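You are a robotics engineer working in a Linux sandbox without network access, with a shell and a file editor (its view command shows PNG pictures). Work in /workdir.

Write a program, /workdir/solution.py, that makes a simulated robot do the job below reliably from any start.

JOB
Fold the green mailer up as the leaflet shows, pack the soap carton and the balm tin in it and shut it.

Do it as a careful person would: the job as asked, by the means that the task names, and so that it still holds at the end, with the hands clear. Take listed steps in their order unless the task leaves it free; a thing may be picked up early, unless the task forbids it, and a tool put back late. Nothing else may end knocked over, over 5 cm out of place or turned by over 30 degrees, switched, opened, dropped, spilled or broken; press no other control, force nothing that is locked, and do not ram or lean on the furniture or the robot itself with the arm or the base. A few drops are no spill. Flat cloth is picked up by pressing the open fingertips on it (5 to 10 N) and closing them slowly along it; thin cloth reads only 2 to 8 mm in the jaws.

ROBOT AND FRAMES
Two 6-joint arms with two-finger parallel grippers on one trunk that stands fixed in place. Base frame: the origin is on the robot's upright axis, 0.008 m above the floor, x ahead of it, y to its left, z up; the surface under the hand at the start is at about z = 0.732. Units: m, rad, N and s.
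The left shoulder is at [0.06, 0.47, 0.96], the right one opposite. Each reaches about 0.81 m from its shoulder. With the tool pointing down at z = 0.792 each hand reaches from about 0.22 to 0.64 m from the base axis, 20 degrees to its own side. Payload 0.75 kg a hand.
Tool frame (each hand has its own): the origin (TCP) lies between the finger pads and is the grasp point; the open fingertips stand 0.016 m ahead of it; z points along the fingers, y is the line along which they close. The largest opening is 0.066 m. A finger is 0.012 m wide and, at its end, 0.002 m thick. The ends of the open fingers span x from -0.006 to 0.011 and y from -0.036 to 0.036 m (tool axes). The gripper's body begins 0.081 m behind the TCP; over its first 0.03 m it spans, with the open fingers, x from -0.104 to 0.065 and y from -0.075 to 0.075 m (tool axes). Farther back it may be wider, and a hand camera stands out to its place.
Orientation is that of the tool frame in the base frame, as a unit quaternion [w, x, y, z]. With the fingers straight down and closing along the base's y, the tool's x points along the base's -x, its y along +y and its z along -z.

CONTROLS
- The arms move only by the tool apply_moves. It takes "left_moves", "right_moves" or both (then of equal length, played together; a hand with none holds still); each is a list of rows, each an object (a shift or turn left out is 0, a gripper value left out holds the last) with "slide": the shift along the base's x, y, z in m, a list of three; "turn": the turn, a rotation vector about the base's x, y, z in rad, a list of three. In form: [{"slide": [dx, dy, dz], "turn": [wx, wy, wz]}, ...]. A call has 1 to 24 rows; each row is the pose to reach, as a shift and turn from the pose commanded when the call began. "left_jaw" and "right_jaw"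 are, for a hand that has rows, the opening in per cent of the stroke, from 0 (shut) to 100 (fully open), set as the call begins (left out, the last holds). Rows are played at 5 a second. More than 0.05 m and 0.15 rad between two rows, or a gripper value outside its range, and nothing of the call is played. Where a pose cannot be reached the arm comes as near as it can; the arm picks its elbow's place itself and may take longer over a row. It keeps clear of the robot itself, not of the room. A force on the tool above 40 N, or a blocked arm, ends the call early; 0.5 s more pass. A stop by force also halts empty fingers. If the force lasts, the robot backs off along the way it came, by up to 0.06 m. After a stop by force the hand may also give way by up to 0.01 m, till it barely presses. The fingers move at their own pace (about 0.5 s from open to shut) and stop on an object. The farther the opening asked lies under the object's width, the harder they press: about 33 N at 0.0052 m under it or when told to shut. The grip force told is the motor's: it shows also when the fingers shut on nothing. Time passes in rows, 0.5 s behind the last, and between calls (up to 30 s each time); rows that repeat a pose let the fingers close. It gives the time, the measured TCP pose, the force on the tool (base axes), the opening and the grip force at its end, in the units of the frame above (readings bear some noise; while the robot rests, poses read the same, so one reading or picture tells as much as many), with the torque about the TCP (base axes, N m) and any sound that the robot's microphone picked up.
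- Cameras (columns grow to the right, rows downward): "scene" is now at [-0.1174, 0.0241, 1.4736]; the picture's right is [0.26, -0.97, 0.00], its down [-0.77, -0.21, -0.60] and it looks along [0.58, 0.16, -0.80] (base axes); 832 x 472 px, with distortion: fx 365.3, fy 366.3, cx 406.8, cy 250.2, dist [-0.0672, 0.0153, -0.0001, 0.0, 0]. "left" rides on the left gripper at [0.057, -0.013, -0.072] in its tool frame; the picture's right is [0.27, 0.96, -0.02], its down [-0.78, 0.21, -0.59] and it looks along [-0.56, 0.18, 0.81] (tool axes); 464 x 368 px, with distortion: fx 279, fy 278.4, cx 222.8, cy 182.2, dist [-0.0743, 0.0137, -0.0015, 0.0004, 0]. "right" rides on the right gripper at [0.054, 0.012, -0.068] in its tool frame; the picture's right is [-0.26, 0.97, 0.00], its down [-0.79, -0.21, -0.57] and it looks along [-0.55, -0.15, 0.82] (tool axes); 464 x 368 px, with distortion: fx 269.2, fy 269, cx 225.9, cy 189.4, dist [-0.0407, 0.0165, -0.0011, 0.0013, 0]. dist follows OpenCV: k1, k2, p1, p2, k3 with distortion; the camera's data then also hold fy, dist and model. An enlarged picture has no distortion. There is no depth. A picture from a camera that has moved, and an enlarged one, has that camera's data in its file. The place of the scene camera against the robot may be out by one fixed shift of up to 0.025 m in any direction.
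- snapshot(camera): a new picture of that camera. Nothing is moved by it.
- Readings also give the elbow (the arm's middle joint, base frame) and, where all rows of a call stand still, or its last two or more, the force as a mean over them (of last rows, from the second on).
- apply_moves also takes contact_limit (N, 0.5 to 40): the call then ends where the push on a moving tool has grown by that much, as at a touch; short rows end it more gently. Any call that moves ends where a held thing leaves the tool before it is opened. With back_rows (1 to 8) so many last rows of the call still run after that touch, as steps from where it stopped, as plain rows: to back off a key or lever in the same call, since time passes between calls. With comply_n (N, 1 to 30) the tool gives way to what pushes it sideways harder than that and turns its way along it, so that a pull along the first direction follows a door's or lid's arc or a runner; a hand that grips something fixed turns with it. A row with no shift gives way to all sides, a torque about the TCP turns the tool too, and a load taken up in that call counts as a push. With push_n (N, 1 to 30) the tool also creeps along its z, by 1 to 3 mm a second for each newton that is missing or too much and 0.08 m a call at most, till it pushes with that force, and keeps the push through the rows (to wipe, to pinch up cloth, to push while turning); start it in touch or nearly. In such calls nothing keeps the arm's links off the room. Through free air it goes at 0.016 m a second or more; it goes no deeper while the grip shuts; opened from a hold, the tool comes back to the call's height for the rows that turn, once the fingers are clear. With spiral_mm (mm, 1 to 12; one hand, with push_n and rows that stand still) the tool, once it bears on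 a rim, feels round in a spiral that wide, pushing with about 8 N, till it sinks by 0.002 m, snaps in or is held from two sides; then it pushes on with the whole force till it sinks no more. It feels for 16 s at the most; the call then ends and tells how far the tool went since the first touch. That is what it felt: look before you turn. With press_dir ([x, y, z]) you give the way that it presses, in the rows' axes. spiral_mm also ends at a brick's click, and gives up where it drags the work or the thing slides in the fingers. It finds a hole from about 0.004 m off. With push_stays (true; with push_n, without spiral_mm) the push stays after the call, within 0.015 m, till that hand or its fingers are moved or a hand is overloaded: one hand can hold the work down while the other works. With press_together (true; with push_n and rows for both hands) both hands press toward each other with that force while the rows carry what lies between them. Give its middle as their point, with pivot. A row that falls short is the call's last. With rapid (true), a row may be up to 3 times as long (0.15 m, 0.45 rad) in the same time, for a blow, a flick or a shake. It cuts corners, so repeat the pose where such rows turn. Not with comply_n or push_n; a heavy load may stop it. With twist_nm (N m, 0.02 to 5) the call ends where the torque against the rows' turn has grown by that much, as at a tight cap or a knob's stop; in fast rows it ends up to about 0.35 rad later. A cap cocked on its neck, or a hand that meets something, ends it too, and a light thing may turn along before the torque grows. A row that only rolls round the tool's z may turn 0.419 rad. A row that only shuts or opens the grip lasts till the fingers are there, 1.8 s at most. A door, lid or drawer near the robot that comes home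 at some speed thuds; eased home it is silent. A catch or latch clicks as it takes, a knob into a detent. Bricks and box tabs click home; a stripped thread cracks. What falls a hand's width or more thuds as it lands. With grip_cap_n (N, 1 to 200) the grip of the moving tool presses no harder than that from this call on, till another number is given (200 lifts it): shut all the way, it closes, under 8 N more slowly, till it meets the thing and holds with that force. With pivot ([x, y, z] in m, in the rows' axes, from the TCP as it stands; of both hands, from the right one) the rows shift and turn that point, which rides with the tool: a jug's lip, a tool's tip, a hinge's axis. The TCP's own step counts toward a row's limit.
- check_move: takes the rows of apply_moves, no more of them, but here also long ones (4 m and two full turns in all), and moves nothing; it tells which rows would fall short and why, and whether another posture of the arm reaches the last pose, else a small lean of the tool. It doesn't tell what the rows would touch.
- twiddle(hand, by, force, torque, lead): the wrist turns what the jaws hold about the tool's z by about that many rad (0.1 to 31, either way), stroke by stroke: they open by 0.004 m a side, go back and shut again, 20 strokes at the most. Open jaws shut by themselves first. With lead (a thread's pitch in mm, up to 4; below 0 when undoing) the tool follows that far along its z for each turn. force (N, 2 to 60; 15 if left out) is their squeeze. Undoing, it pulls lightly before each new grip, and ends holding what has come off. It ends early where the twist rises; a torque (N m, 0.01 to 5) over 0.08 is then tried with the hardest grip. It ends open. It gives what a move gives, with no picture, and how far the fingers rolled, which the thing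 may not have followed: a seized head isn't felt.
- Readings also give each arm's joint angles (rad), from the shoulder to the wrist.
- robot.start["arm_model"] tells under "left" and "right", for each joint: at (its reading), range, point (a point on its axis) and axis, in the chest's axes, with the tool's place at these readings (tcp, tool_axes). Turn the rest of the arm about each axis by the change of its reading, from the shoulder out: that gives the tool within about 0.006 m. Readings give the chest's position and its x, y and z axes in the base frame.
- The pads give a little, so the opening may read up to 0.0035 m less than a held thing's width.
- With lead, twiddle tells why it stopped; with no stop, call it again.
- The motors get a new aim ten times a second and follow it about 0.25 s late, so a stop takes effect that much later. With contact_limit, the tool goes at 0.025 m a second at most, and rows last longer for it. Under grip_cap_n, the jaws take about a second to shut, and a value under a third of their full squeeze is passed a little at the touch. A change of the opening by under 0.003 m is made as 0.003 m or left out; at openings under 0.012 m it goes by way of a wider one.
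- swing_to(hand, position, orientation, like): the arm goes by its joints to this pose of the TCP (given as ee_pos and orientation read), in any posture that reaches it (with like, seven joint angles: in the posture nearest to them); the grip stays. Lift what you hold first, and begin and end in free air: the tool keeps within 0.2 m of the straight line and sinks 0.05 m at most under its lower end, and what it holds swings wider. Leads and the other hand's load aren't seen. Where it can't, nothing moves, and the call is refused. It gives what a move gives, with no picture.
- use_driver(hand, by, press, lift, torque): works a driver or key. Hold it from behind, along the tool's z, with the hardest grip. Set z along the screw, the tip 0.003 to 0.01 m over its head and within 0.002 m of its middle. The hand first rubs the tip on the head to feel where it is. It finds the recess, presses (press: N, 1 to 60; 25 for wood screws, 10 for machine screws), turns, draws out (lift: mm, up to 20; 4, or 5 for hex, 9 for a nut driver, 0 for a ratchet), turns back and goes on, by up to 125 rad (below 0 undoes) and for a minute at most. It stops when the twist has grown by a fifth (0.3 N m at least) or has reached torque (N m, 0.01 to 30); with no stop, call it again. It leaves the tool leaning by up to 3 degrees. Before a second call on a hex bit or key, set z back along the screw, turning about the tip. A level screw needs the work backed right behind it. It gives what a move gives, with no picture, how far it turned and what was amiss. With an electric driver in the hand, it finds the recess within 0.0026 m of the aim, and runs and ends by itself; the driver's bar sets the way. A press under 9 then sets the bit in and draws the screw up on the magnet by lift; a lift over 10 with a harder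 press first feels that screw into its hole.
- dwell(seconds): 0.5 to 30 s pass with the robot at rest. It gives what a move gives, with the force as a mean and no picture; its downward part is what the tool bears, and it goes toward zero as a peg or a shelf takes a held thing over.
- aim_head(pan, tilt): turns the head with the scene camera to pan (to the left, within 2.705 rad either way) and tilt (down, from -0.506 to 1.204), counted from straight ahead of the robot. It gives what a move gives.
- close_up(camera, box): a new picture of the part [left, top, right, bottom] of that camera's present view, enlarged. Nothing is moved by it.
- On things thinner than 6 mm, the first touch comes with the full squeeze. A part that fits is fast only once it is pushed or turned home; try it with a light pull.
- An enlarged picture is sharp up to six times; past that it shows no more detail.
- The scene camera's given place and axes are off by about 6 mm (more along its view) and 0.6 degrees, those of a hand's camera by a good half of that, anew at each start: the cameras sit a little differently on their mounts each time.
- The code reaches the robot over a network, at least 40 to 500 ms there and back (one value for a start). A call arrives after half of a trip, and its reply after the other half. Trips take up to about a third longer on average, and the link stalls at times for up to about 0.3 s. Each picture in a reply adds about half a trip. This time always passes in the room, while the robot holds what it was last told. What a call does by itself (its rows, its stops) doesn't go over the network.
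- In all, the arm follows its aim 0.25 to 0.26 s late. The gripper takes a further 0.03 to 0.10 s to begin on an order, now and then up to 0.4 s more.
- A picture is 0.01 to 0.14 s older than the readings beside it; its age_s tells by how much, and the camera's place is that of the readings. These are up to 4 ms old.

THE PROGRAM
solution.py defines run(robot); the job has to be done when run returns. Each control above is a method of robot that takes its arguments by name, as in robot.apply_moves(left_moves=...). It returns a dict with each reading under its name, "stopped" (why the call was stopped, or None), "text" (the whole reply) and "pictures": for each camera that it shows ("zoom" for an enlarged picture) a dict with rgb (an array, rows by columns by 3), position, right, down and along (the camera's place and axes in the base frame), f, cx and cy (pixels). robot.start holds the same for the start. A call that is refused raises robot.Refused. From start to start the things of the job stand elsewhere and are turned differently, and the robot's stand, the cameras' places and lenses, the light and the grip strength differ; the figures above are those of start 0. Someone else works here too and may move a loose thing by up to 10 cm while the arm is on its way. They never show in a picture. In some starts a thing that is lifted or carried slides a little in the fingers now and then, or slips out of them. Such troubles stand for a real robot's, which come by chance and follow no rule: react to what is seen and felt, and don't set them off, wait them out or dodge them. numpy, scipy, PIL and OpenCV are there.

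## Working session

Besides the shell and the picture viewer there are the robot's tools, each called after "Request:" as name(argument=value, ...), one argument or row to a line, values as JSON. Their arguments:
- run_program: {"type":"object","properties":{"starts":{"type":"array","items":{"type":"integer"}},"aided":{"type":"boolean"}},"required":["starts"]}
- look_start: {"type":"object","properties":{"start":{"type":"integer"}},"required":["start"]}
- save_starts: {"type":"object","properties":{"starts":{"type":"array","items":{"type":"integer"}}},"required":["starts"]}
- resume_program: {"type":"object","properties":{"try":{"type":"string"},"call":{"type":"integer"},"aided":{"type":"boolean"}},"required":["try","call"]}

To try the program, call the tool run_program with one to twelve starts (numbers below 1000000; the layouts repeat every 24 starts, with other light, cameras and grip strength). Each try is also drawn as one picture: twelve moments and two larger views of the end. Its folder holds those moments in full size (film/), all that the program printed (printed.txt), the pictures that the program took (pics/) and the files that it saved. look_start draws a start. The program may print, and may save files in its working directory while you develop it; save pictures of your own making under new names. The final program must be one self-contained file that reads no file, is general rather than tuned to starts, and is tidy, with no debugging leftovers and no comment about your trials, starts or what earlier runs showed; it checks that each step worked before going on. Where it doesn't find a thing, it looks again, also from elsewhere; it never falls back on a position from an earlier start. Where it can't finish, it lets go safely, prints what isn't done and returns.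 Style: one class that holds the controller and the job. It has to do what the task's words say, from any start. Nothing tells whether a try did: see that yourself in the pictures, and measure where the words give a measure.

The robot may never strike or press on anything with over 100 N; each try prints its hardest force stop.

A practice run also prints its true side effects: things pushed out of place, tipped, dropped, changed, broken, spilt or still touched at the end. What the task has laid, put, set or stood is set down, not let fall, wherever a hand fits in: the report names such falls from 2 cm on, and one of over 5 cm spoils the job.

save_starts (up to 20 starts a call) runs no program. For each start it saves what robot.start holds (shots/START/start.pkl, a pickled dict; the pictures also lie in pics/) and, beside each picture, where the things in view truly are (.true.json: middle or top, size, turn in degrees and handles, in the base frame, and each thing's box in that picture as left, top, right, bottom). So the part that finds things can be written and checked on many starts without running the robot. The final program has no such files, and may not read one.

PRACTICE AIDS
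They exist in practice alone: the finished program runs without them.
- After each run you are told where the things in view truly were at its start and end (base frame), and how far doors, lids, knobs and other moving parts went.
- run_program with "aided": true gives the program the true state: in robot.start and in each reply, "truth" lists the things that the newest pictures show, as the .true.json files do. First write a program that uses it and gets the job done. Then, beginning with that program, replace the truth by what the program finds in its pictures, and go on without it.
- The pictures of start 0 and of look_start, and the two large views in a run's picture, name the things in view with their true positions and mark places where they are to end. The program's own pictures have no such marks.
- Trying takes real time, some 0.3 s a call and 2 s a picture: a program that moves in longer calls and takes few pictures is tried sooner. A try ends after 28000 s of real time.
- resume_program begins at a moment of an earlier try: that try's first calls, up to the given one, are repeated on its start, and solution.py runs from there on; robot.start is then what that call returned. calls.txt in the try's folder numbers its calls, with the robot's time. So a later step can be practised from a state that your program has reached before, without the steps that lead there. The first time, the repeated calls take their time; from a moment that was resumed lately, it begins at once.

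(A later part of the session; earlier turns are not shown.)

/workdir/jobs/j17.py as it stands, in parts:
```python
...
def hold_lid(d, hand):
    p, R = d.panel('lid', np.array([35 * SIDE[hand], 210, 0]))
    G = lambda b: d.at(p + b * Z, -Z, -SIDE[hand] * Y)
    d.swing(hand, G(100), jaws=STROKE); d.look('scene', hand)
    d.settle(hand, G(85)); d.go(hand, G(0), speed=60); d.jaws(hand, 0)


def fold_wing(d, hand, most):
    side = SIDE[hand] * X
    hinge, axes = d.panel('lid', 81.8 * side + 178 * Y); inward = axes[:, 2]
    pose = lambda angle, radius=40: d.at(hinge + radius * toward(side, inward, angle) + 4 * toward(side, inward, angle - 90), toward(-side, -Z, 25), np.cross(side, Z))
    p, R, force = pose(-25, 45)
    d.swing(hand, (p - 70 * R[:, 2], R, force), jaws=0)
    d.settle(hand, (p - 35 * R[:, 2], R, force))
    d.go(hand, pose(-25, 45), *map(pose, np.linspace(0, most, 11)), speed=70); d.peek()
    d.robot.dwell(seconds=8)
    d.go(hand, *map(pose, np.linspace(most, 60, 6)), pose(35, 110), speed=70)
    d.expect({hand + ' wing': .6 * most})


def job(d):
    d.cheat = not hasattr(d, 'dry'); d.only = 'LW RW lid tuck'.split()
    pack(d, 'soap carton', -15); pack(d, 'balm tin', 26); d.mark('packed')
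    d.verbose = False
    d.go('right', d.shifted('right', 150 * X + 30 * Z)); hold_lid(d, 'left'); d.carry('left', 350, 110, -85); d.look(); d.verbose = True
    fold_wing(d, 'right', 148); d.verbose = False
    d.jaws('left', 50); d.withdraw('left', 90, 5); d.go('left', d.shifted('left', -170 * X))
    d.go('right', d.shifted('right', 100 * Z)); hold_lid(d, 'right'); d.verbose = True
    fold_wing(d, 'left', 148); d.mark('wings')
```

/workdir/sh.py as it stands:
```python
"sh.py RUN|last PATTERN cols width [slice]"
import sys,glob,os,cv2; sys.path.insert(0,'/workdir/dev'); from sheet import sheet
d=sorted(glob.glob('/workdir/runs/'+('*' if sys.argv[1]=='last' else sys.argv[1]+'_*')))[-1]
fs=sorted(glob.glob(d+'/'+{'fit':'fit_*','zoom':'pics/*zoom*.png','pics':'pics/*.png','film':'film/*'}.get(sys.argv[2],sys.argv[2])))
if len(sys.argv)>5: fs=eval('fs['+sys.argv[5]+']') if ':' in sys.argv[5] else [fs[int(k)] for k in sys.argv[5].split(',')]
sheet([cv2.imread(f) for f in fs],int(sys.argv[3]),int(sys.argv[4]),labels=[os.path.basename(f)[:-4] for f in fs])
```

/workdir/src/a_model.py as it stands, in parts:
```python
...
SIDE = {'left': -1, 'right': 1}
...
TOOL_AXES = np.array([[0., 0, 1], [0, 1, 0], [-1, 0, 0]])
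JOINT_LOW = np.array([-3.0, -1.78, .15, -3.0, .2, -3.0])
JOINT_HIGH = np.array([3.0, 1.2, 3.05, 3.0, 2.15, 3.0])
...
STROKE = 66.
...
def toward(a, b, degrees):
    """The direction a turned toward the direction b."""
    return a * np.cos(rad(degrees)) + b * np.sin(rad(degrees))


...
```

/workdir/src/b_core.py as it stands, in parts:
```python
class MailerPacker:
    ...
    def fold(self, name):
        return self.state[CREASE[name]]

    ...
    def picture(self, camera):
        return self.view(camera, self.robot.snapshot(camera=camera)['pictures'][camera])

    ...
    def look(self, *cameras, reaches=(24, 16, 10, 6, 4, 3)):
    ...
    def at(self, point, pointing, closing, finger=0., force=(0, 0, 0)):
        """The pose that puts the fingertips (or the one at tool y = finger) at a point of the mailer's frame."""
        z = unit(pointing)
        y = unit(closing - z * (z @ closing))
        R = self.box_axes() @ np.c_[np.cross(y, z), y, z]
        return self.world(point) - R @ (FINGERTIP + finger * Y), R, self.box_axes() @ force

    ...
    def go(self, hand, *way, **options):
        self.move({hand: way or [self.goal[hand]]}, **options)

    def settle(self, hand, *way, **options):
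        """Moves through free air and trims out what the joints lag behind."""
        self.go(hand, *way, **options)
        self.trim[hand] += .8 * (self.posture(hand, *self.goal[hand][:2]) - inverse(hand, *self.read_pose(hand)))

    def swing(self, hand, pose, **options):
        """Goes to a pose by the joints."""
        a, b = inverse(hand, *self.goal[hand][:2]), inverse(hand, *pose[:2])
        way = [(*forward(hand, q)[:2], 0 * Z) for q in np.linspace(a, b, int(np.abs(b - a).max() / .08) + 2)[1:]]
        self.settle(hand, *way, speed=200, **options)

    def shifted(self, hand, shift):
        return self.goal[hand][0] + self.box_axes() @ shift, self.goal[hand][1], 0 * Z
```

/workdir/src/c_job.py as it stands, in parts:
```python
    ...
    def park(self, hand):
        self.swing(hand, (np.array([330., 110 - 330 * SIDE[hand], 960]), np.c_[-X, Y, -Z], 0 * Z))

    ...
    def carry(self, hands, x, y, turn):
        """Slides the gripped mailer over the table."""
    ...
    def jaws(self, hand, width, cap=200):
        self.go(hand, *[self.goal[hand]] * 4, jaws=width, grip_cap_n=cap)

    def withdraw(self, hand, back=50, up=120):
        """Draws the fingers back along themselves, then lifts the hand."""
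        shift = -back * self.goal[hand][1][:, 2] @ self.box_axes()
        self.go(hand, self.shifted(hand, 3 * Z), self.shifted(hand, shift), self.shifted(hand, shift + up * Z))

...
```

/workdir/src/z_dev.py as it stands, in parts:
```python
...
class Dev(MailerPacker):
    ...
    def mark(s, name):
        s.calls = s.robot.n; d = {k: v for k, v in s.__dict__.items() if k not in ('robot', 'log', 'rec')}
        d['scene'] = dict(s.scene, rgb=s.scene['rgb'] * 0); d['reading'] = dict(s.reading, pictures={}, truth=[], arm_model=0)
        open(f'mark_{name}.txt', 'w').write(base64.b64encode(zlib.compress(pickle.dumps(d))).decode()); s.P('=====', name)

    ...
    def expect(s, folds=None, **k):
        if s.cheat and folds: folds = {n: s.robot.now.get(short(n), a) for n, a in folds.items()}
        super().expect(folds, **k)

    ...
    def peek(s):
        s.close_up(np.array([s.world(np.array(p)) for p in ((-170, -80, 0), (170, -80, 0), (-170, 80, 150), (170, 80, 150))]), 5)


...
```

View /workdir/tmp/m.png

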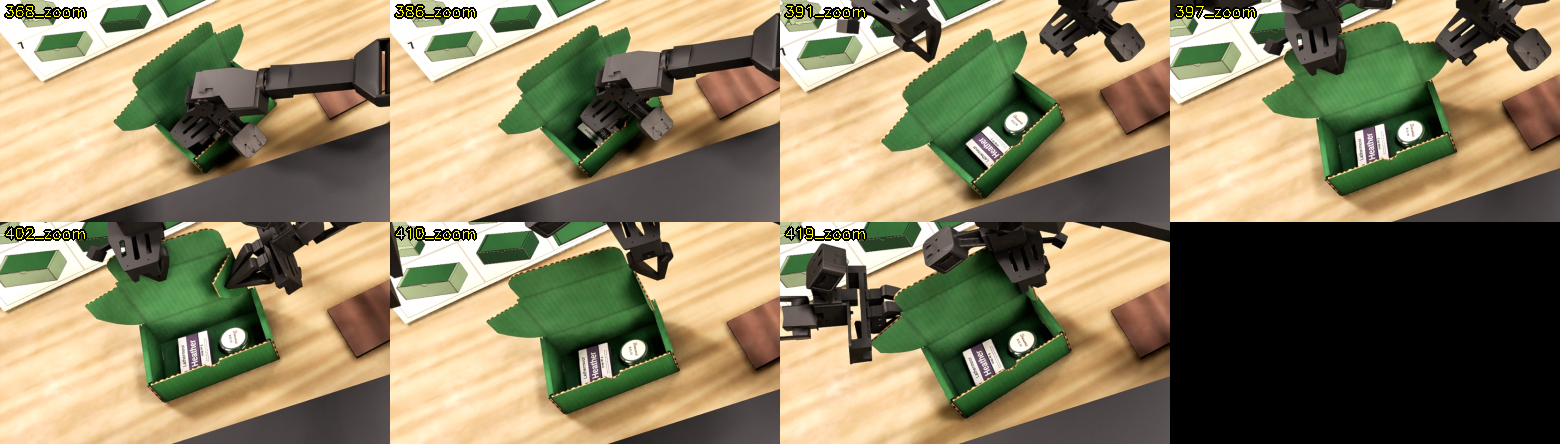

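```bash
cd /workdir && python3 - <<'E'
s=open('jobs/j17.py').read()
s=s[:s.index('def job')]+'''def job(d):
    d.cheat = not hasattr(d, 'dry'); d.only = 'LW RW lid tuck'.split(); d.verbose = False
    d.go('right', d.shifted('right', 150 * X + 30 * Z)); hold_lid(d, 'left'); d.carry('left', 350, 110, -85); d.look()
    fold_wing(d, 'right', 155)
    d.jaws('left', 50); d.withdraw('left', 90, 5); d.go('left', d.shifted('left', -170 * X)); d.mark('rwing'); d.verbose = True
    d.go('right', d.shifted('right', 100 * Z)); hold_lid(d, 'right'); d.picture('left'); d.picture('right'); d.peek(); d.mark('rhold')
    fold_wing(d, 'left', 155); d.mark('wings')
'''
open('jobs/j18.py','w').write(s)
E
./mk j18 053 packed
```

```text
053_start10 call 322
```

Request:
resume_program(
  try="053_start10",
  call=322,
  aided=true,
)

```text
start 10: the program ran to its end; ended at 765 s after 34 calls; force stops 0; side effects: order box right dust is still touched; picture: runs/054_start10/film.png
truly, at the start (base frame, m): green mailer middle [0.331, 0.165, 0.737], turned -88.0 degrees; soap carton middle [0.331, -0.12, 0.755], turned 168.0 degrees; green mailer inside top [0.335, 0.165, 0.738], turned -88.0 degrees; balm tin middle [0.357, -0.193, 0.754], turned -92.0 degrees; order board middle [0.344, -0.174, 0.74], turned -168.0 degrees; green mailer right inner wall middle [0.337, -0.029, 0.737], turned to 0.0 degrees (shut 90.0, open 0.0); green mailer right wall top middle [0.336, 0.005, 0.737], turned to 0.0 degrees (shut 90.0, open 0.0); green mailer left outer wall middle [0.327, 0.29, 0.737], turned to -0.0 degrees (shut 90.0, open 0.0); green mailer left back ear middle [0.414, 0.283, 0.737], turned to 0.0 degrees (shut 90.0, open 0.0); green mailer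 back wall middle [0.419, 0.168, 0.737], turned to -0.0 degrees (shut 90.0, open 0.0); green mailer right outer wall middle [0.335, 0.04, 0.737], turned to -0.0 degrees (shut 90.0, open 0.0); green mailer left wall top middle [0.326, 0.325, 0.737], turned to 0.0 degrees (shut 90.0, open 0.0); green mailer left front ear middle [0.241, 0.277, 0.737], turned to -0.0 degrees (shut 90.0, open 0.0); green mailer front wall middle [0.243, 0.163, 0.737], turned to 0.0 degrees (shut 90.0, open 0.0); green mailer left inner wall middle [0.325, 0.359, 0.737], turned to 0.0 degrees (shut 90.0, open 0.0); green mailer right front ear middle [0.248, 0.048, 0.737], turned to -0.0 degrees (shut 90.0, open 0.0)
truly, at the end (base frame, m): green mailer middle [0.344, 0.115, 0.737], turned -68.0 degrees; soap carton middle [0.335, 0.144, 0.749], turned 16.0 degrees; green mailer inside top [0.348, 0.117, 0.738], turned -68.0 degrees; balm tin middle [0.357, 0.082, 0.748], turned -163.0 degrees; green mailer right lid wing middle [0.398, 0.047, 0.851], turned to 86.8 degrees (shut 90.0, open 0.0); green mailer left lid wing middle [0.348, 0.23, 0.855], turned to 1.5 degrees (shut 90.0, open 0.0); green mailer right wall top middle [0.378, 0.032, 0.801], turned to 79.8 degrees (shut 90.0, open 0.0); green mailer tuck flap middle [0.373, 0.127, 0.935], turned to 7.1 degrees (shut 90.0, open 0.0); green mailer lid middle [0.388, 0.133, 0.854], turned to 8.2 degrees (shut 90.0, open 0.0); green mailer right inner wall middle [0.376, 0.035, 0.77], turned to 99.4 degrees (shut 90.0, open 0.0); green mailer right outer wall middle [0.379, 0.028, 0.769], turned to 89.6 degrees (shut 90.0, open 0.0); green mailer right front ear middle [0.348, 0.02, 0.767], turned to 89.5 degrees (shut 90.0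, open 0.0); green mailer left wall top middle [0.31, 0.199, 0.801], turned to 80.8 degrees (shut 90.0, open 0.0); green mailer left outer wall middle [0.309, 0.202, 0.769], turned to 89.6 degrees (shut 90.0, open 0.0); green mailer left inner wall middle [0.311, 0.195, 0.77], turned to 98.5 degrees (shut 90.0, open 0.0); green mailer front wall middle [0.291, 0.094, 0.768], turned to 89.5 degrees (shut 90.0, open 0.0)
truly, parts that move: green mailer right inner wall turns from 90 (shut) to 0 (open) degrees: 0 at the start, 0 to 99.4 on the way, 99.4 at the end; green mailer right wall top turns from 90 (shut) to 0 (open) degrees: 0 at the start, 0 to 79.8 on the way, 79.8 at the end; green mailer left outer wall turns from 90 (shut) to 0 (open) degrees: -0 at the start, -0 to 89.6 on the way, 89.6 at the end; green mailer left back ear turns from 90 (shut) to 0 (open) degrees: 0 at the start, 0 to 89.5 on the way, 89.5 at the end; green mailer back wall turns from 90 (shut) to 0 (open) degrees: -0 at the start, -0 to 90.6 on the way, 90.6 at the end; green mailer right outer wall turns from 90 (shut) to 0 (open) degrees: -0 at the start, -0 to 89.6 on the way, 89.6 at the end; green mailer left wall top turns from 90 (shut) to 0 (open) degrees: 0 at the start, 0 to 80.8 on the way, 80.8 at the end; green mailer left front ear turns from 90 (shut) to 0 (open) degrees: -0 at the start, -0 to 89.5 on the way, 89.5 at the end
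```

```bash
cd /workdir && ./lg 130; python3 sh.py last pics 4 390 -4:
```

```text
326   fit 92/148 328,109,733,-57 f=91 b=87 lid=7 tuck=13 LfE=76 LbE=90 Lo=87 Lt=81 Li=99 RfE=90? RbE=90 Ro=89 Rt=80 Ri=99 | M332,1
331   fit 98/134 350,119,733,-84 f=90 b=87 lid=7 tuck=13 LfE=77 LbE=90 Lo=87 Lt=81 Li=99 RfE=90? RbE=90 Ro=89 Rt=80 Ri=99 | M358,1
340 ===== rwing
341 r 175,-1,217 e1,3,-1 F-1,1,-8 w0 g21 M359,124,-84,t0 RW=85 lid=5 tuck=6
342 r 112,-7,213 e3,-4,-7 F-2,1,-6 w66 g0 M359,124,-84,t0 RW=85 lid=5 tuck=6
344   fit 232/277 351,121,734,-84 f=90 b=87 lid=7 tuck=13 LfE=77 LbE=90 Lo=87 Lt=81 Li=99 RfE=90? RbE=90 RW=93? Ro=89 Rt=80 Ri=99 
345 r 111,-4,204 e76,-57,-36 F-8,6,3 w66 g0 M359,124,-84,t0 RW=85 lid=5 tuck=6
346 r 98,6,144 e63,-47,-11 F3,-1,3 w66 g0 M360,131,-83,t0 RW=85 lid=6 tuck=6
347 r 99,6,140 e64,-48,-14 F12,-8,0 w0 g21 M360,132,-82,t0 RW=85 lid=8 tuck=7
350 ===== rhold
351 l -187,79,153 e-3,1,-1 F0,2,4 w0 g23 M360,132,-82,t0 RW=85 lid=8 tuck=7
352 l -153,79,140 e0,1,1 F-2,-8,6 w0 g24 M360,132,-82,t0 RW=85 lid=8 tuck=7
353 l -47,37,123 e0,2,2 F-5,-7,5 w0 g24 M346,114,-70,t0 RW=89 lid=8 tuck=7
356 l -174,-4,119 e1,0,0 F1,8,-10 w0 g24 M344,115,-68,t0 RW=87 lid=8 tuck=7
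356 ===== wings
```

View /workdir/tmp/m.png

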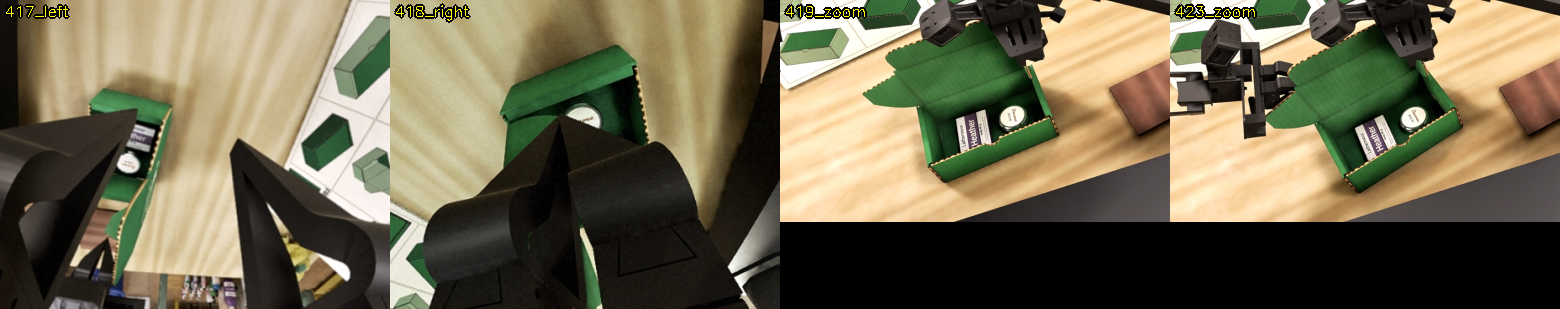

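```bash
cd /workdir && sed -i 's/JOINT_LOW = np.array(\[-3.0, -1.78, .15,/JOINT_LOW = np.array([-3.0, -1.78, .3,/' src/a_model.py && python3 - <<'E'
s=open('jobs/j17.py').read()
s=s[s.index('def fold_wing'):s.index('def job')]+'''
def lid_point(lid, tuck, r, x, off=0):
    return x * X + 56.5 * Y + 64.6 * Z + 109.9 * toward(Z, -Y, lid) + r * toward(Z, -Y, lid + tuck) + off * toward(Y, Z, lid + tuck)


def lid_grip(d, hand, lid, tuck, r, back=0):
    s = SIDE[hand]; up = toward(Z, -Y, lid + tuck); pointing = toward(-s * X, -up, 52)
    return d.at(lid_point(lid, tuck, r, 32 * s) - back * pointing, pointing, s * np.cross(X, up))


def job(d):
    d.cheat = not hasattr(d, 'dry'); d.only = 'LW RW lid tuck'.split(); d.verbose = False; h = 'right'
    d.go(h, d.shifted(h, 100 * Z))
    d.swing(h, lid_grip(d, h, 4, 0, -20, 105), jaws=STROKE); d.look('scene', h)
    d.settle(h, lid_grip(d, h, 4, 0, -20, 90)); d.go(h, lid_grip(d, h, 4, 0, -20), speed=60); d.verbose = True; d.jaws(h, 0)
    d.carry(h, 370, 115, -92); d.look(); d.mark('rhold')
    fold_wing(d, 'left', 155); d.mark('wings')
    d.jaws(h, 24); d.go(h, lid_grip(d, h, 4, 0, 28)); d.jaws(h, 0)
    d.go(h, *[lid_grip(d, h, 4 - a / 6, a, 28) for a in range(10, 81, 10)], speed=60); d.peek()
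    d.go(h, *[lid_grip(d, h, 0, a, 28) for a in (60, 45)]); d.jaws(h, 30); d.withdraw(h, 60, 20)
    d.expect({'tuck': 45, 'lid': 0}); d.mark('tuck')
    ahead = toward(X, -Y, 22); B = lambda x, y: d.at(np.array([x, y, 35.]), toward(ahead, -Z, 35), np.cross(Z, ahead))
    d.verbose = False; d.swing('left', B(-190, 80), jaws=0); d.look(); d.settle('left', B(-110, 75)); d.go('left', B(-65, 70), B(-65, 61)); d.verbose = True
    out = toward(Y, -X, 35)
    def A(lid, tuck, off=4, r=33):
        return d.at(lid_point(lid, tuck, r, -20, off), toward(out, -Z, np.interp(lid + tuck, (45, 150), (62, 50))), np.cross(Z, out))
    l0, t0 = d.fold('lid'), d.fold('tuck')
    d.swing(h, A(l0, t0, 30), jaws=0); d.mark('above')
    for way in (((l0, t0), (15, 50), (30, 55)), ((40, 65), (46, 80)), ((50, 100), (52, 114)), ((58, 114), (63, 112)), ((68, 108),)):
        d.go(h, *[A(*a) for a in way], speed=40)
    d.peek()
    d.go(h, A(66, 108, 25), A(66, 108, 25, -25), speed=60); d.peek(); d.mark('in')
    T = lambda lid, off=4, F=0: d.at(lid_point(lid, 0, -22, 0, off), toward(out, -Z, 60), np.cross(Z, out), force=-F * Z)
    d.go(h, T(60, 15)); d.go(h, T(68), T(80), T(90), speed=40); d.go(h, T(90, 2, 10)); d.robot.dwell(seconds=10)
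    d.withdraw(h, 10, 100); d.go('left', B(-65, 75), B(-190, 80)); d.robot.dwell(seconds=30); d.park(h); d.peek(); d.park('left')
'''
open('jobs/j19.py','w').write(s)
E
./mk j19 054 rwing; python3 dry.py 10
```

```text
054_start10 call 340
346 == rhold
352 == wings
360 == tuck
364 == above
372 == in
calls 383
```

Request:
resume_program(
  try="054_start10",
  call=340,
  aided=true,
)

```text
start 10: the program ran to its end; ended at 864 s after 47 calls; force stops 0; side effects: none; picture: runs/055_start10/film.png
truly, at the start (base frame, m): green mailer middle [0.331, 0.165, 0.737], turned -88.0 degrees; soap carton middle [0.331, -0.12, 0.755], turned 168.0 degrees; green mailer inside top [0.335, 0.165, 0.738], turned -88.0 degrees; balm tin middle [0.357, -0.193, 0.754], turned -92.0 degrees; order board middle [0.344, -0.174, 0.74], turned -168.0 degrees; green mailer right inner wall middle [0.337, -0.029, 0.737], turned to 0.0 degrees (shut 90.0, open 0.0); green mailer right wall top middle [0.336, 0.005, 0.737], turned to 0.0 degrees (shut 90.0, open 0.0); green mailer left outer wall middle [0.327, 0.29, 0.737], turned to -0.0 degrees (shut 90.0, open 0.0); green mailer left back ear middle [0.414, 0.283, 0.737], turned to 0.0 degrees (shut 90.0, open 0.0); green mailer back wall middle [0.419, 0.168, 0.737], turned to -0.0 degrees (shut 90.0, open 0.0); green mailer right outer wall middle [0.335, 0.04, 0.737], turned to -0.0 degrees (shut 90.0, open 0.0); green mailer left wall top middle [0.326, 0.325, 0.737], turned to 0.0 degrees (shut 90.0, open 0.0); green mailer left front ear middle [0.241, 0.277, 0.737], turned to -0.0 degrees (shut 90.0, open 0.0); green mailer front wall middle [0.243, 0.163, 0.737], turned to 0.0 degrees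 (shut 90.0, open 0.0); green mailer left inner wall middle [0.325, 0.359, 0.737], turned to 0.0 degrees (shut 90.0, open 0.0); green mailer right front ear middle [0.248, 0.048, 0.737], turned to -0.0 degrees (shut 90.0, open 0.0)
truly, at the end (base frame, m): green mailer middle [0.39, 0.088, 0.737], turned -104.0 degrees; soap carton middle [0.395, 0.121, 0.749], turned -18.0 degrees; balm tin middle [0.351, 0.064, 0.748], turned 160.0 degrees; order board middle [0.344, -0.174, 0.74], turned -168.0 degrees; green mailer right wall top middle [0.368, 0.0, 0.801], turned to 79.8 degrees (shut 90.0, open 0.0); green mailer right lid wing middle [0.366, 0.008, 0.81], turned to 88.3 degrees (shut 90.0, open 0.0); green mailer right outer wall middle [0.367, -0.003, 0.769], turned to 89.6 degrees (shut 90.0, open 0.0); green mailer right inner wall middle [0.369, 0.004, 0.77], turned to 99.4 degrees (shut 90.0, open 0.0); green mailer right front ear middle [0.337, 0.008, 0.767], turned to 89.5 degrees (shut 90.0, open 0.0); green mailer left lid wing middle [0.406, 0.169, 0.81], turned to 88.3 degrees (shut 90.0, open 0.0); green mailer left wall top middle [0.411, 0.175, 0.801], turned to 81.0 degrees (shut 90.0, open 0.0); green mailer tuck flap middle [0.329, 0.103, 0.871], turned to 7.1 degrees (shut 90.0, open 0.0); green mailer lid middle [0.398, 0.085, 0.83], turned to 56.3 degrees (shut 90.0, open 0.0); green mailer left outer wall middle [0.412, 0.178, 0.769], turned to 89.6 degrees (shut 90.0, open 0.0); green mailer left inner wall middle [0.41, 0.171, 0.77], turned to 98.3 degrees (shut 90.0, open 0.0); green mailer back wall middle [0.444, 0.074, 0.769], turned to 91.2 degrees (shut 90.0, open 0.0)
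truly, parts that move: green mailer right inner wall turns from 90 (shut) to 0 (open) degrees: 0 at the start, 0 to 99.4 on the way, 99.4 at the end; green mailer right wall top turns from 90 (shut) to 0 (open) degrees: 0 at the start, 0 to 79.8 on the way, 79.8 at the end; green mailer left outer wall turns from 90 (shut) to 0 (open) degrees: -0 at the start, -0 to 89.6 on the way, 89.6 at the end; green mailer left back ear turns from 90 (shut) to 0 (open) degrees: 0 at the start, 0 to 89.5 on the way, 89.5 at the end; green mailer back wall turns from 90 (shut) to 0 (open) degrees: -0 at the start, -0 to 91.2 on the way, 91.2 at the end; green mailer right outer wall turns from 90 (shut) to 0 (open) degrees: -0 at the start, -0 to 89.6 on the way, 89.6 at the end; green mailer left wall top turns from 90 (shut) to 0 (open) degrees: 0 at the start, 0 to 81 on the way, 81 at the end; green mailer left front ear turns from 90 (shut) to 0 (open) degrees: -0 at the start, -0 to 89.5 on the way, 89.5 at the end
```

```bash
cd /workdir && ./lg 130; python3 sh.py last zoom 3 430 -6:
```

```text
344   fit 162/220 350,121,733,-84 f=91 b=87 lid=7 tuck=13 LfE=77 LbE=90 Lo=87 Lt=81 Li=99 RfE=90? RbE=90 RW=85? Ro=89 Rt=80 Ri=99 
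347 r 32,52,155 e0,2,1 F13,-12,2 w2 g30 M359,124,-84,t0 RW=85 lid=5 tuck=6
348 r 26,45,155 e-6,-5,1 F-18,12,0 w2 g30 M371,124,-92,t0 RW=85 lid=5 tuck=6
349   fit 116/135 363,122,733,-92 f=91 b=87 lid=7 tuck=13 LfE=77 LbE=90 Lo=88 Lt=81 Li=99 RfE=83? RbE=90 RW=85? Ro=89 Rt=80 Ri=99 
349 ===== rhold
350 l -188,79,153 e-4,1,-1 F-1,1,4 w0 g23 M372,123,-92,t0 RW=85 lid=5 tuck=6
351 l -152,78,140 e1,0,1 F-1,2,4 w0 g24 M372,123,-92,t0 RW=85 lid=5 tuck=6
352 l -48,36,121 e-1,1,-1 F-3,-10,5 w0 g24 M381,117,-93,t0 LW=142 RW=85 lid=5 tuck=6
355 l -174,-3,118 e0,1,0 F1,8,-9 w0 g23 M381,117,-93,t0 LW=84 RW=85 lid=5 tuck=6
355 ===== wings
356 r 41,61,154 e2,3,0 F4,-3,-3 w24 g0 M381,117,-93,t0 LW=84 RW=85 lid=5 tuck=6
357 r 32,48,196 e0,1,-7 F-3,2,-7 w24 g0 M381,117,-93,t0 LW=84 RW=85 lid=5 tuck=6
358 r 32,49,197 e0,2,-6 F-9,7,0 w2 g30 M377,117,-92,t0 LW=84 RW=85 lid=7
359 r 32,48,182 e0,0,-1 F-2,0,3 w2 g30 M403,116,-92,t0 LW=84 RW=85 lid=12 tuck=57
361 r 33,41,191 e1,4,-3 F-4,2,0 w2 g30 M402,114,-93,t2 LW=84 RW=85 lid=13 tuck=30
362 r 33,41,191 e1,4,-3 F-3,2,-7 w30 g0 M402,114,-93,t0 LW=84 RW=85 lid=11 tuck=22
363 r 69,4,246 e0,1,-2 F-2,0,-6 w30 g0 M402,114,-93,t0 LW=84 RW=85 lid=7 tuck=17
363 ===== tuck
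365   fit 59/61 366,112,733,-93 f=91 b=87 tuck=30 LfE=77 LbE=90 LW=88 Lo=88 Lt=81 Li=99 RfE=86 RbE=90 RW=85? Ro=89 Rt=80 Ri=99 | M
368 r 20,55,206 e3,1,1 F-2,1,3 w0 g24 M398,86,-101,t0 LW=84 RW=84 lid=11 tuck=20
368 ===== above
369 r -22,-28,164 e-2,3,-2 F-29,8,2 w0 g24 M386,90,-104,t18 LW=87 RW=87 lid=36 tuck=17
370 r -24,-49,122 e-4,3,-3 F-24,6,-1 w0 g24 M386,90,-104,t18 LW=88 RW=88 lid=60 tuck=17
371 r -24,-35,104 e-4,7,3 F16,-4,5 w0 g24 M388,89,-104,t7 LW=89 RW=89 lid=71 tuck=17
372 r -23,-40,83 e-3,8,1 F-2,1,4 w0 g24 M388,89,-104,t0 LW=89 RW=89 lid=81 tuck=17
373 r -24,-45,74 e-4,6,1 F-3,1,5 w0 g24 M388,89,-104,t0 LW=89 RW=89 lid=85 tuck=17
375 r -24,-64,129 e-4,3,-8 F-3,1,-6 w0 g23 M388,89,-104,t0 LW=88 RW=88 lid=62 tuck=17
376 ===== in
377 r -4,-11,122 e-4,1,0 F19,-7,0 w0 g24 M391,88,-104,t0 LW=88 RW=88 lid=60 tuck=17
378 r -3,-24,72 e-3,7,3 F-2,2,7 w0 g23 M391,88,-104,t0 LW=89 RW=89 lid=88 tuck=13
379 r -3,-24,70 e-3,8,4 F-7,2,20 w0 g23 M391,88,-104,t0 LW=89 RW=89 lid=88
381 r 0,-34,168 e-2,1,-7 F-4,2,-6 w0 g24 M390,88,-104,t0 LW=88 RW=88 lid=56 tuck=7
382 l -191,78,32 e-1,-2,-3 F0,-3,-6 w0 g23 M390,88,-104,t0 LW=88 RW=88 lid=56 tuck=7
384 r 327,-18,214 e-7,6,3 F-8,8,-1 w0 g23 M390,88,-104,t0 LW=88 lid=56 tuck=7
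387 l -327,-54,213 e-2,1,2 F0,10,2 w0 g24 M390,88,-104,t0 LW=88 RW=88 lid=56 tuck=7
```

View /workdir/tmp/m.png

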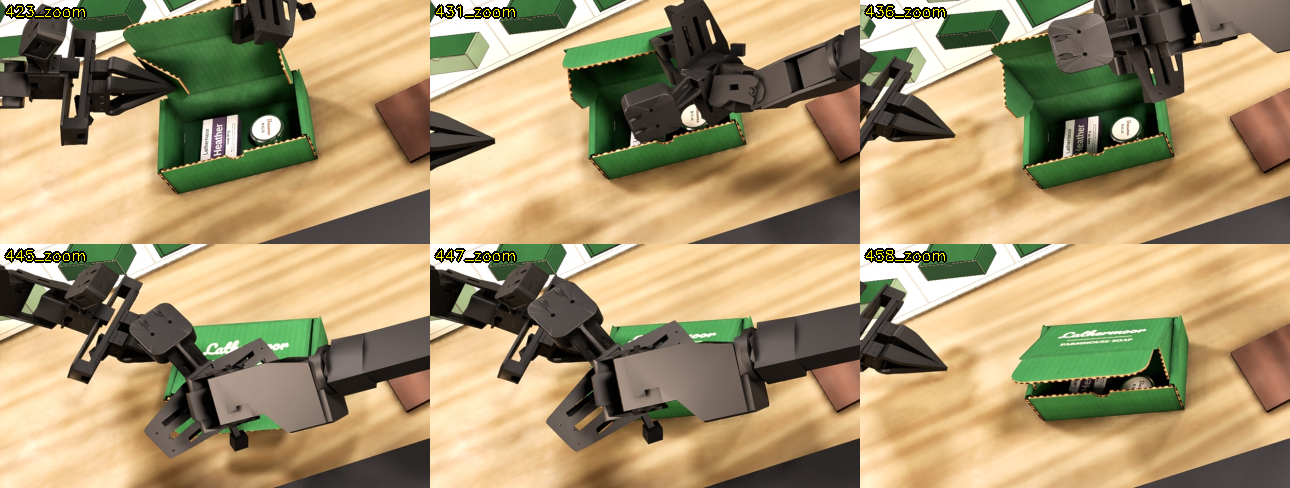

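```bash
cd /workdir && ls && wc -l src/* && cat mk && cat src/a_model.py
```

```text
__pycache__
dev
dry.py
fl.py
jobs
lg
mk
pics
runs
sh.py
shots
solution.py
src
start0
tmp
  217 src/a_model.py
  238 src/b_core.py
  183 src/c_job.py
   89 src/z_dev.py
  727 total
#!/bin/bash
# mk JOB [RUN MARK]
cd /workdir
cat src/a_model.py src/b_core.py src/c_job.py src/z_dev.py jobs/$1.py > solution.py
if [ -n "$2" ]; then d=$(ls -d runs/$2_*); echo "SAVED='$(cat $d/mark_$3.txt)'" >> solution.py; echo "$(basename $d) call $(grep "===== $3\$" $d/log.txt | tail -1| cut -d' ' -f1)"; else echo "SAVED=None" >> solution.py; fi
python3 -m py_compile solution.py
"""Folds the green mailer, packs the soap carton and the balm tin in it and shuts it.

Lengths are in mm. The mailer's own axes: X to its right, Y toward its lid, Z up, from the middle of its base.
"""
import cv2
import numpy as np
from scipy.spatial.transform import Rotation

rad = np.radians
X, Y, Z = np.eye(3)
SIDE = {'left': -1, 'right': 1}
OTHER = {'left': 'right', 'right': 'left'}
OUTWARD = {'front': -Y, 'back': Y}

SHOULDER = {'left': np.array([60., 470, 960]), 'right': np.array([60., -470, 960])}
UPPER_ARM, FOREARM, HAND = np.array([59.55, 0, 300]), 300., 199.8
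TOOL_AXES = np.array([[0., 0, 1], [0, 1, 0], [-1, 0, 0]])
JOINT_LOW = np.array([-3.0, -1.78, .3, -3.0, .2, -3.0])
JOINT_HIGH = np.array([3.0, 1.2, 3.05, 3.0, 2.15, 3.0])
STICTION = np.array([2, 11, 7.5, 2.5, 3.6, 3.5]) / 1e3
SAG = np.array([0, 30, 36, 38, 20, 0]) / 1e6
STIFFNESS = np.array([120, 265, 250, 130, 170, 20]) * 1e3
STROKE = 66.
FINGERTIP = np.array([4., 0, 16])
FINGER_EDGES = np.array([[(14.4, 13.3, -9), (9.1, 3.1, 16)], [(8.1, .2, 16), (.6, .2, 16)], [(-.4, .2, 16), (-9.4, 2.7, -9)]])

# Parts of the estimated state: the mailer's place and turn, its creases, and the errors of cameras and arms.
POSE, FOLDS, SCENE = np.arange(4), np.arange(4, 20), np.arange(20, 26)
MOUNT = {'left': np.arange(26, 32), 'right': np.arange(32, 38)}
ARM = {'left': np.arange(38, 60), 'right': np.arange(60, 82)}


def rot(vector):
    return cv2.Rodrigues(np.array(vector, float))[0]


def rotvec(matrix):
    return Rotation.from_matrix(matrix).as_rotvec()


def unit(v):
    return v / np.linalg.norm(v, axis=-1, keepdims=True)


def toward(a, b, degrees):
    """The direction a turned toward the direction b."""
    return a * np.cos(rad(degrees)) + b * np.sin(rad(degrees))


def forward(hand, q):
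    """Place and axes of the TCP at the joint angles q, and the Jacobian."""
    R, p, axes, points = np.eye(3), SHOULDER[hand], [], []
    for angle, axis, link in zip(q - [0, 0, np.pi / 2, 0, 0, 0], (Z, Y, Y, X, Y, X),
                                 (0 * X, UPPER_ARM, FOREARM * X, 0 * X, 0 * X, HAND * X)):
        axes.append(R @ axis)
        points.append(p)
        R = R @ rot(axis * angle)
        p = p + R @ link
    return p, R @ TOOL_AXES, np.c_[np.cross(axes, p - points), axes].T


def inverse(hand, p, R):
    wrist = p - R[:, 2] * HAND - SHOULDER[hand]
    span, upper, bend = np.linalg.norm(wrist), np.linalg.norm(UPPER_ARM), np.arctan2(UPPER_ARM[0], UPPER_ARM[2])
    pan = np.arctan2(wrist[1], wrist[0])
    lift = np.arccos(wrist[2] / span) - bend - np.arccos(min(1, (upper ** 2 + span ** 2 - FOREARM ** 2) / (2 * upper * span)))
    elbow = bend + np.arccos(min(1, (span ** 2 - upper ** 2 - FOREARM ** 2) / (2 * upper * FOREARM)))
    M = (rot(Z * pan) @ rot(Y * (lift + elbow - np.pi / 2))).T @ R @ TOOL_AXES.T
    return np.array([pan, lift, elbow, np.arctan2(M[1, 0], -M[2, 0]), np.arccos(np.clip(M[0, 0], -1, 1)),
                     np.arctan2(M[0, 1], M[0, 2])])


def error_modes(hand, p, R):
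    """How the tool shifts and turns with local play, joint offsets, sag and the arm's seat on the trunk."""
    J = forward(hand, inverse(hand, p, R))[2]
    seat = np.eye(6)
    seat[:3, 3:] = np.cross(np.eye(3), p - SHOULDER[hand]).T
    return np.c_[np.diag([1.5] * 3 + [.005] * 3), J * [.015, .015, .015, .04, .03, .04],
                 (J * J[2])[:, 1:5] * 2e-5, seat * ([4] * 3 + [.012] * 3)]


def die_cut():
    """The panels of the flat blank: parent, a point on the crease, the crease's axis, outline."""
    def whole(half):
        return half + [(-x, y) for x, y in half[::-1] if x]
    panels = {
        'base': (None, (0, 0), X, whole([(93.2, -58), (93.2, 58)])),
        'front': ('base', (0, -56.5), -X, whole(
            [(0, -109), (5.5, -110.5), (9.5, -114.5), (11, -120), (91.5, -120), (91.5, -56.5)])),
        'back': ('base', (0, 56.5), X, whole([(91.5, 56.5), (91.5, 119.8)])),
        'lid': ('back', (0, 119.6), X, whole([(83.3, 119.6), (83.3, 229.5)])),
        'tuck': ('lid', (0, 229.5), X, whole([(78, 229.5), (78, 262), (76.3, 271), (71.2, 279.2), (63, 284.3), (54, 286)]))}
    ear = [(90, 59), (139, 59), (143.8, 63.5), (143.8, 101.5), (119, 115.5), (90, 117.3)]
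    wing = [(81.8, 122), (91, 124), (104, 130), (116, 140), (127, 153.5), (137, 168), (137, 203.5), (81.8, 222.9)]
    for side, s in SIDE.items():
        for name, parent, crease, outline in (
                ('front ear', 'front', 90, [(x, -y) for x, y in ear[::-1]]),
                ('back ear', 'back', 90, ear),
                ('wing', 'lid', 81.8, wing),
                ('outer', 'base', 93.2, [(93.2, -58.2), (157.7, -58.2), (157.7, 58.2), (93.2, 58.2)]),
                ('top', side + ' outer', 156.2, [(156.2, -54), (163.1, -54), (163.1, 54), (156.2, 54)]),
                ('inner', side + ' top', 163.1, [(163.1, -54), (225.7, -51), (225.7, 51), (163.1, 54)])):
            panels[f'{side} {name}'] = (parent, (s * crease, 0), -s * Y, [(s * x, y) for x, y in outline[::s]])
    return {name: (parent, np.array([*point, 0.]), axis, np.array(outline, float))
            for name, (parent, point, axis, outline) in panels.items()}


def rim_samples(step=6):
    rows = []
    for k, (_, _, _, outline) in enumerate(PANELS.values()):
        for a, b in zip(outline, np.roll(outline, -1, 0)):
            n = int(np.linalg.norm(b - a) / step + .3)
            rows += [(k, *(a + (b - a) * (i + .5) / n), 0, *unit(b - a), 0) for i in range(n)]
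    rows = np.array(rows)
    return rows[:, 0].astype(int), rows[:, 1:4], rows[:, 4:]


PANELS = die_cut()
NAMES = list(PANELS)
CREASE = dict(zip(NAMES[1:], FOLDS))
RIM_PANEL, RIM, RIM_ALONG = rim_samples()
STENCIL = np.array([cv2.fillPoly(np.zeros((700, 700), np.uint8), [np.int32((panel[3] + 350) * 16)], 1, shift=4)
                    for panel in PANELS.values()], bool)


def panel_frames(pose, folds):
    """For each panel the turn and shift that take it from the flat blank to where it is."""
    frames = {'base': (rot(Z * rad(pose[3])), pose[:3] + 1.5 * Z)}
    for name, angle in zip(CREASE, folds):
        parent, point, axis, _ = PANELS[name]
        R, t = frames[parent]
        turned = R @ rot(axis * rad(angle))
        frames[name] = turned, t + (R - turned) @ point
    return [np.array(part) for part in zip(*frames.values())]


def cast(frames, eye, rays):
    """The panel that each ray meets first, or -1."""
    R, t = frames
    start = np.einsum('kj,kji->ki', eye - t, R)[:, None]
    way = rays @ R
    depth = -start[..., 2] / (way[..., 2] + 1e-12)
    spot = np.clip(start + depth[..., None] * way + 350.5, 0, 699).astype(int)
    hit = STENCIL[np.arange(len(R))[:, None], spot[..., 1], spot[..., 0]] & (depth > 0)
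    return np.where(hit.any(0), np.where(hit, depth, np.inf).argmin(0), -1)


def project(pic, points):
    """Pixels of points given in the camera's axes."""
    x, y = (points[..., i] / np.maximum(points[..., 2], 1) for i in (0, 1))
    k1, k2, p1, p2, _ = pic.get('dist', [0] * 5)
    r = x * x + y * y
    s = 1 + k1 * r + k2 * r * r
    x, y = x * s + 2 * p1 * x * y + p2 * (r + 2 * x * x), y * s + p1 * (r + 2 * y * y) + 2 * p2 * x * y
    pixels = np.stack([pic['f'] * x + pic['cx'], pic.get('fy', pic['f']) * y + pic['cy']], -1)
    return np.where(r[..., None] < 3, pixels, -1e3)


def unproject(pic, pixels):
    lens = np.array([[pic['f'], 0, pic['cx']], [0, pic.get('fy', pic['f']), pic['cy']], [0, 0, 1]])
    flat = cv2.undistortPoints(np.array(pixels, float).reshape(-1, 1, 2), lens, np.array(pic.get('dist', [0] * 5), float))
    return np.c_[flat[:, 0], np.ones(len(flat))]


def sample(image, pixels):
    pixels = pixels.astype(np.float32)
    return cv2.remap(image, pixels[..., 0], pixels[..., 1], cv2.INTER_LINEAR)


def smooth(pic):
    return cv2.GaussianBlur(pic['rgb'].astype(np.float32), (0, 0), .8)


def card_score(rgb):
    """1 on green card, -1 on anything else that is bright, 0 on the dark robot."""
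    red, green, blue = np.moveaxis(rgb, -1, 0)
    return np.where((green > 1.12 * red + 4) & (green > blue + 3), 1, np.where(rgb.max(-1) > 90, -1, 0)).astype(np.float32)


def peak(score, slope, steps):
    """Where along each row the slope is steepest among the places that the score allows."""
    best = np.clip(score.argmax(1), 1, len(steps) - 2)
    a, b, c = (slope[np.arange(len(best)), best + i] for i in (-1, 0, 1))
    return steps[best] + (steps[1] - steps[0]) * np.clip((a - c) / (2 * np.minimum(a - 2 * b + c, -1e-6)), -1, 1)


def rim_points(frames, eye, which=slice(None)):
    """Points of the panels' outlines on the faces turned to the eye, and which faces these are."""
    R, t = (part[RIM_PANEL[which]] for part in frames)
    points = np.einsum('nij,nj->ni', R, RIM[which]) + t
    face = np.sign(((eye - points) * R[:, :, 2]).sum(1))[:, None]
    return points + 1.5 * R[:, :, 2] * face, face


def find_edges(pic, frames, eye, axes, reach):
    """Rim samples on the mailer's silhouette with the pixel where each is seen and the outline's normal there."""
    points, face = rim_points(frames, eye)
    pixels = project(pic, (points - eye) @ axes)
    along = project(pic, (points + np.einsum('nij,nj->ni', frames[0][RIM_PANEL], RIM_ALONG) - eye) @ axes) - pixels
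    normal = unit(along[:, ::-1] * [-1, 1] + 1e-9) * face
    depth = (points - eye) @ axes[:, 2]
    gap = normal * np.maximum(3, 3 * pic['f'] / np.maximum(depth, 30))[:, None]
    k = np.flatnonzero((pixels > 4).all(1) & (pixels + 5 < pic['rgb'].shape[1::-1]).all(1) & (depth > 30)
                       & (cast(frames, eye, unproject(pic, pixels - gap) @ axes.T) == RIM_PANEL)
                       & (cast(frames, eye, unproject(pic, pixels + 1.5 * gap) @ axes.T) < 0))
    if not len(k):
        return k, pixels[k], normal[k]
    steps = np.arange(-reach - 5, reach + 5.1, .5)
    rgb = sample(smooth(pic), pixels[k, None] + steps[:, None] * normal[k, None])
    green, card = rgb[..., 1] - rgb[..., 0], card_score(rgb)
    drop = green[:, 8:-12] - green[:, 12:-8]
    score = np.where((card[:, 4:-16] > 0) & (card[:, 20:] < 0), drop, 0) * (1 - .3 * np.abs(steps[10:-10]) / reach)
    seen = pixels[k] + peak(score, drop, steps[10:-10])[:, None] * normal[k]
    good = score.max(1) > 8
    return k[good], seen[good], (normal / np.maximum(1, pic['f'] / np.maximum(depth, 30))[:, None])[k][good]
```

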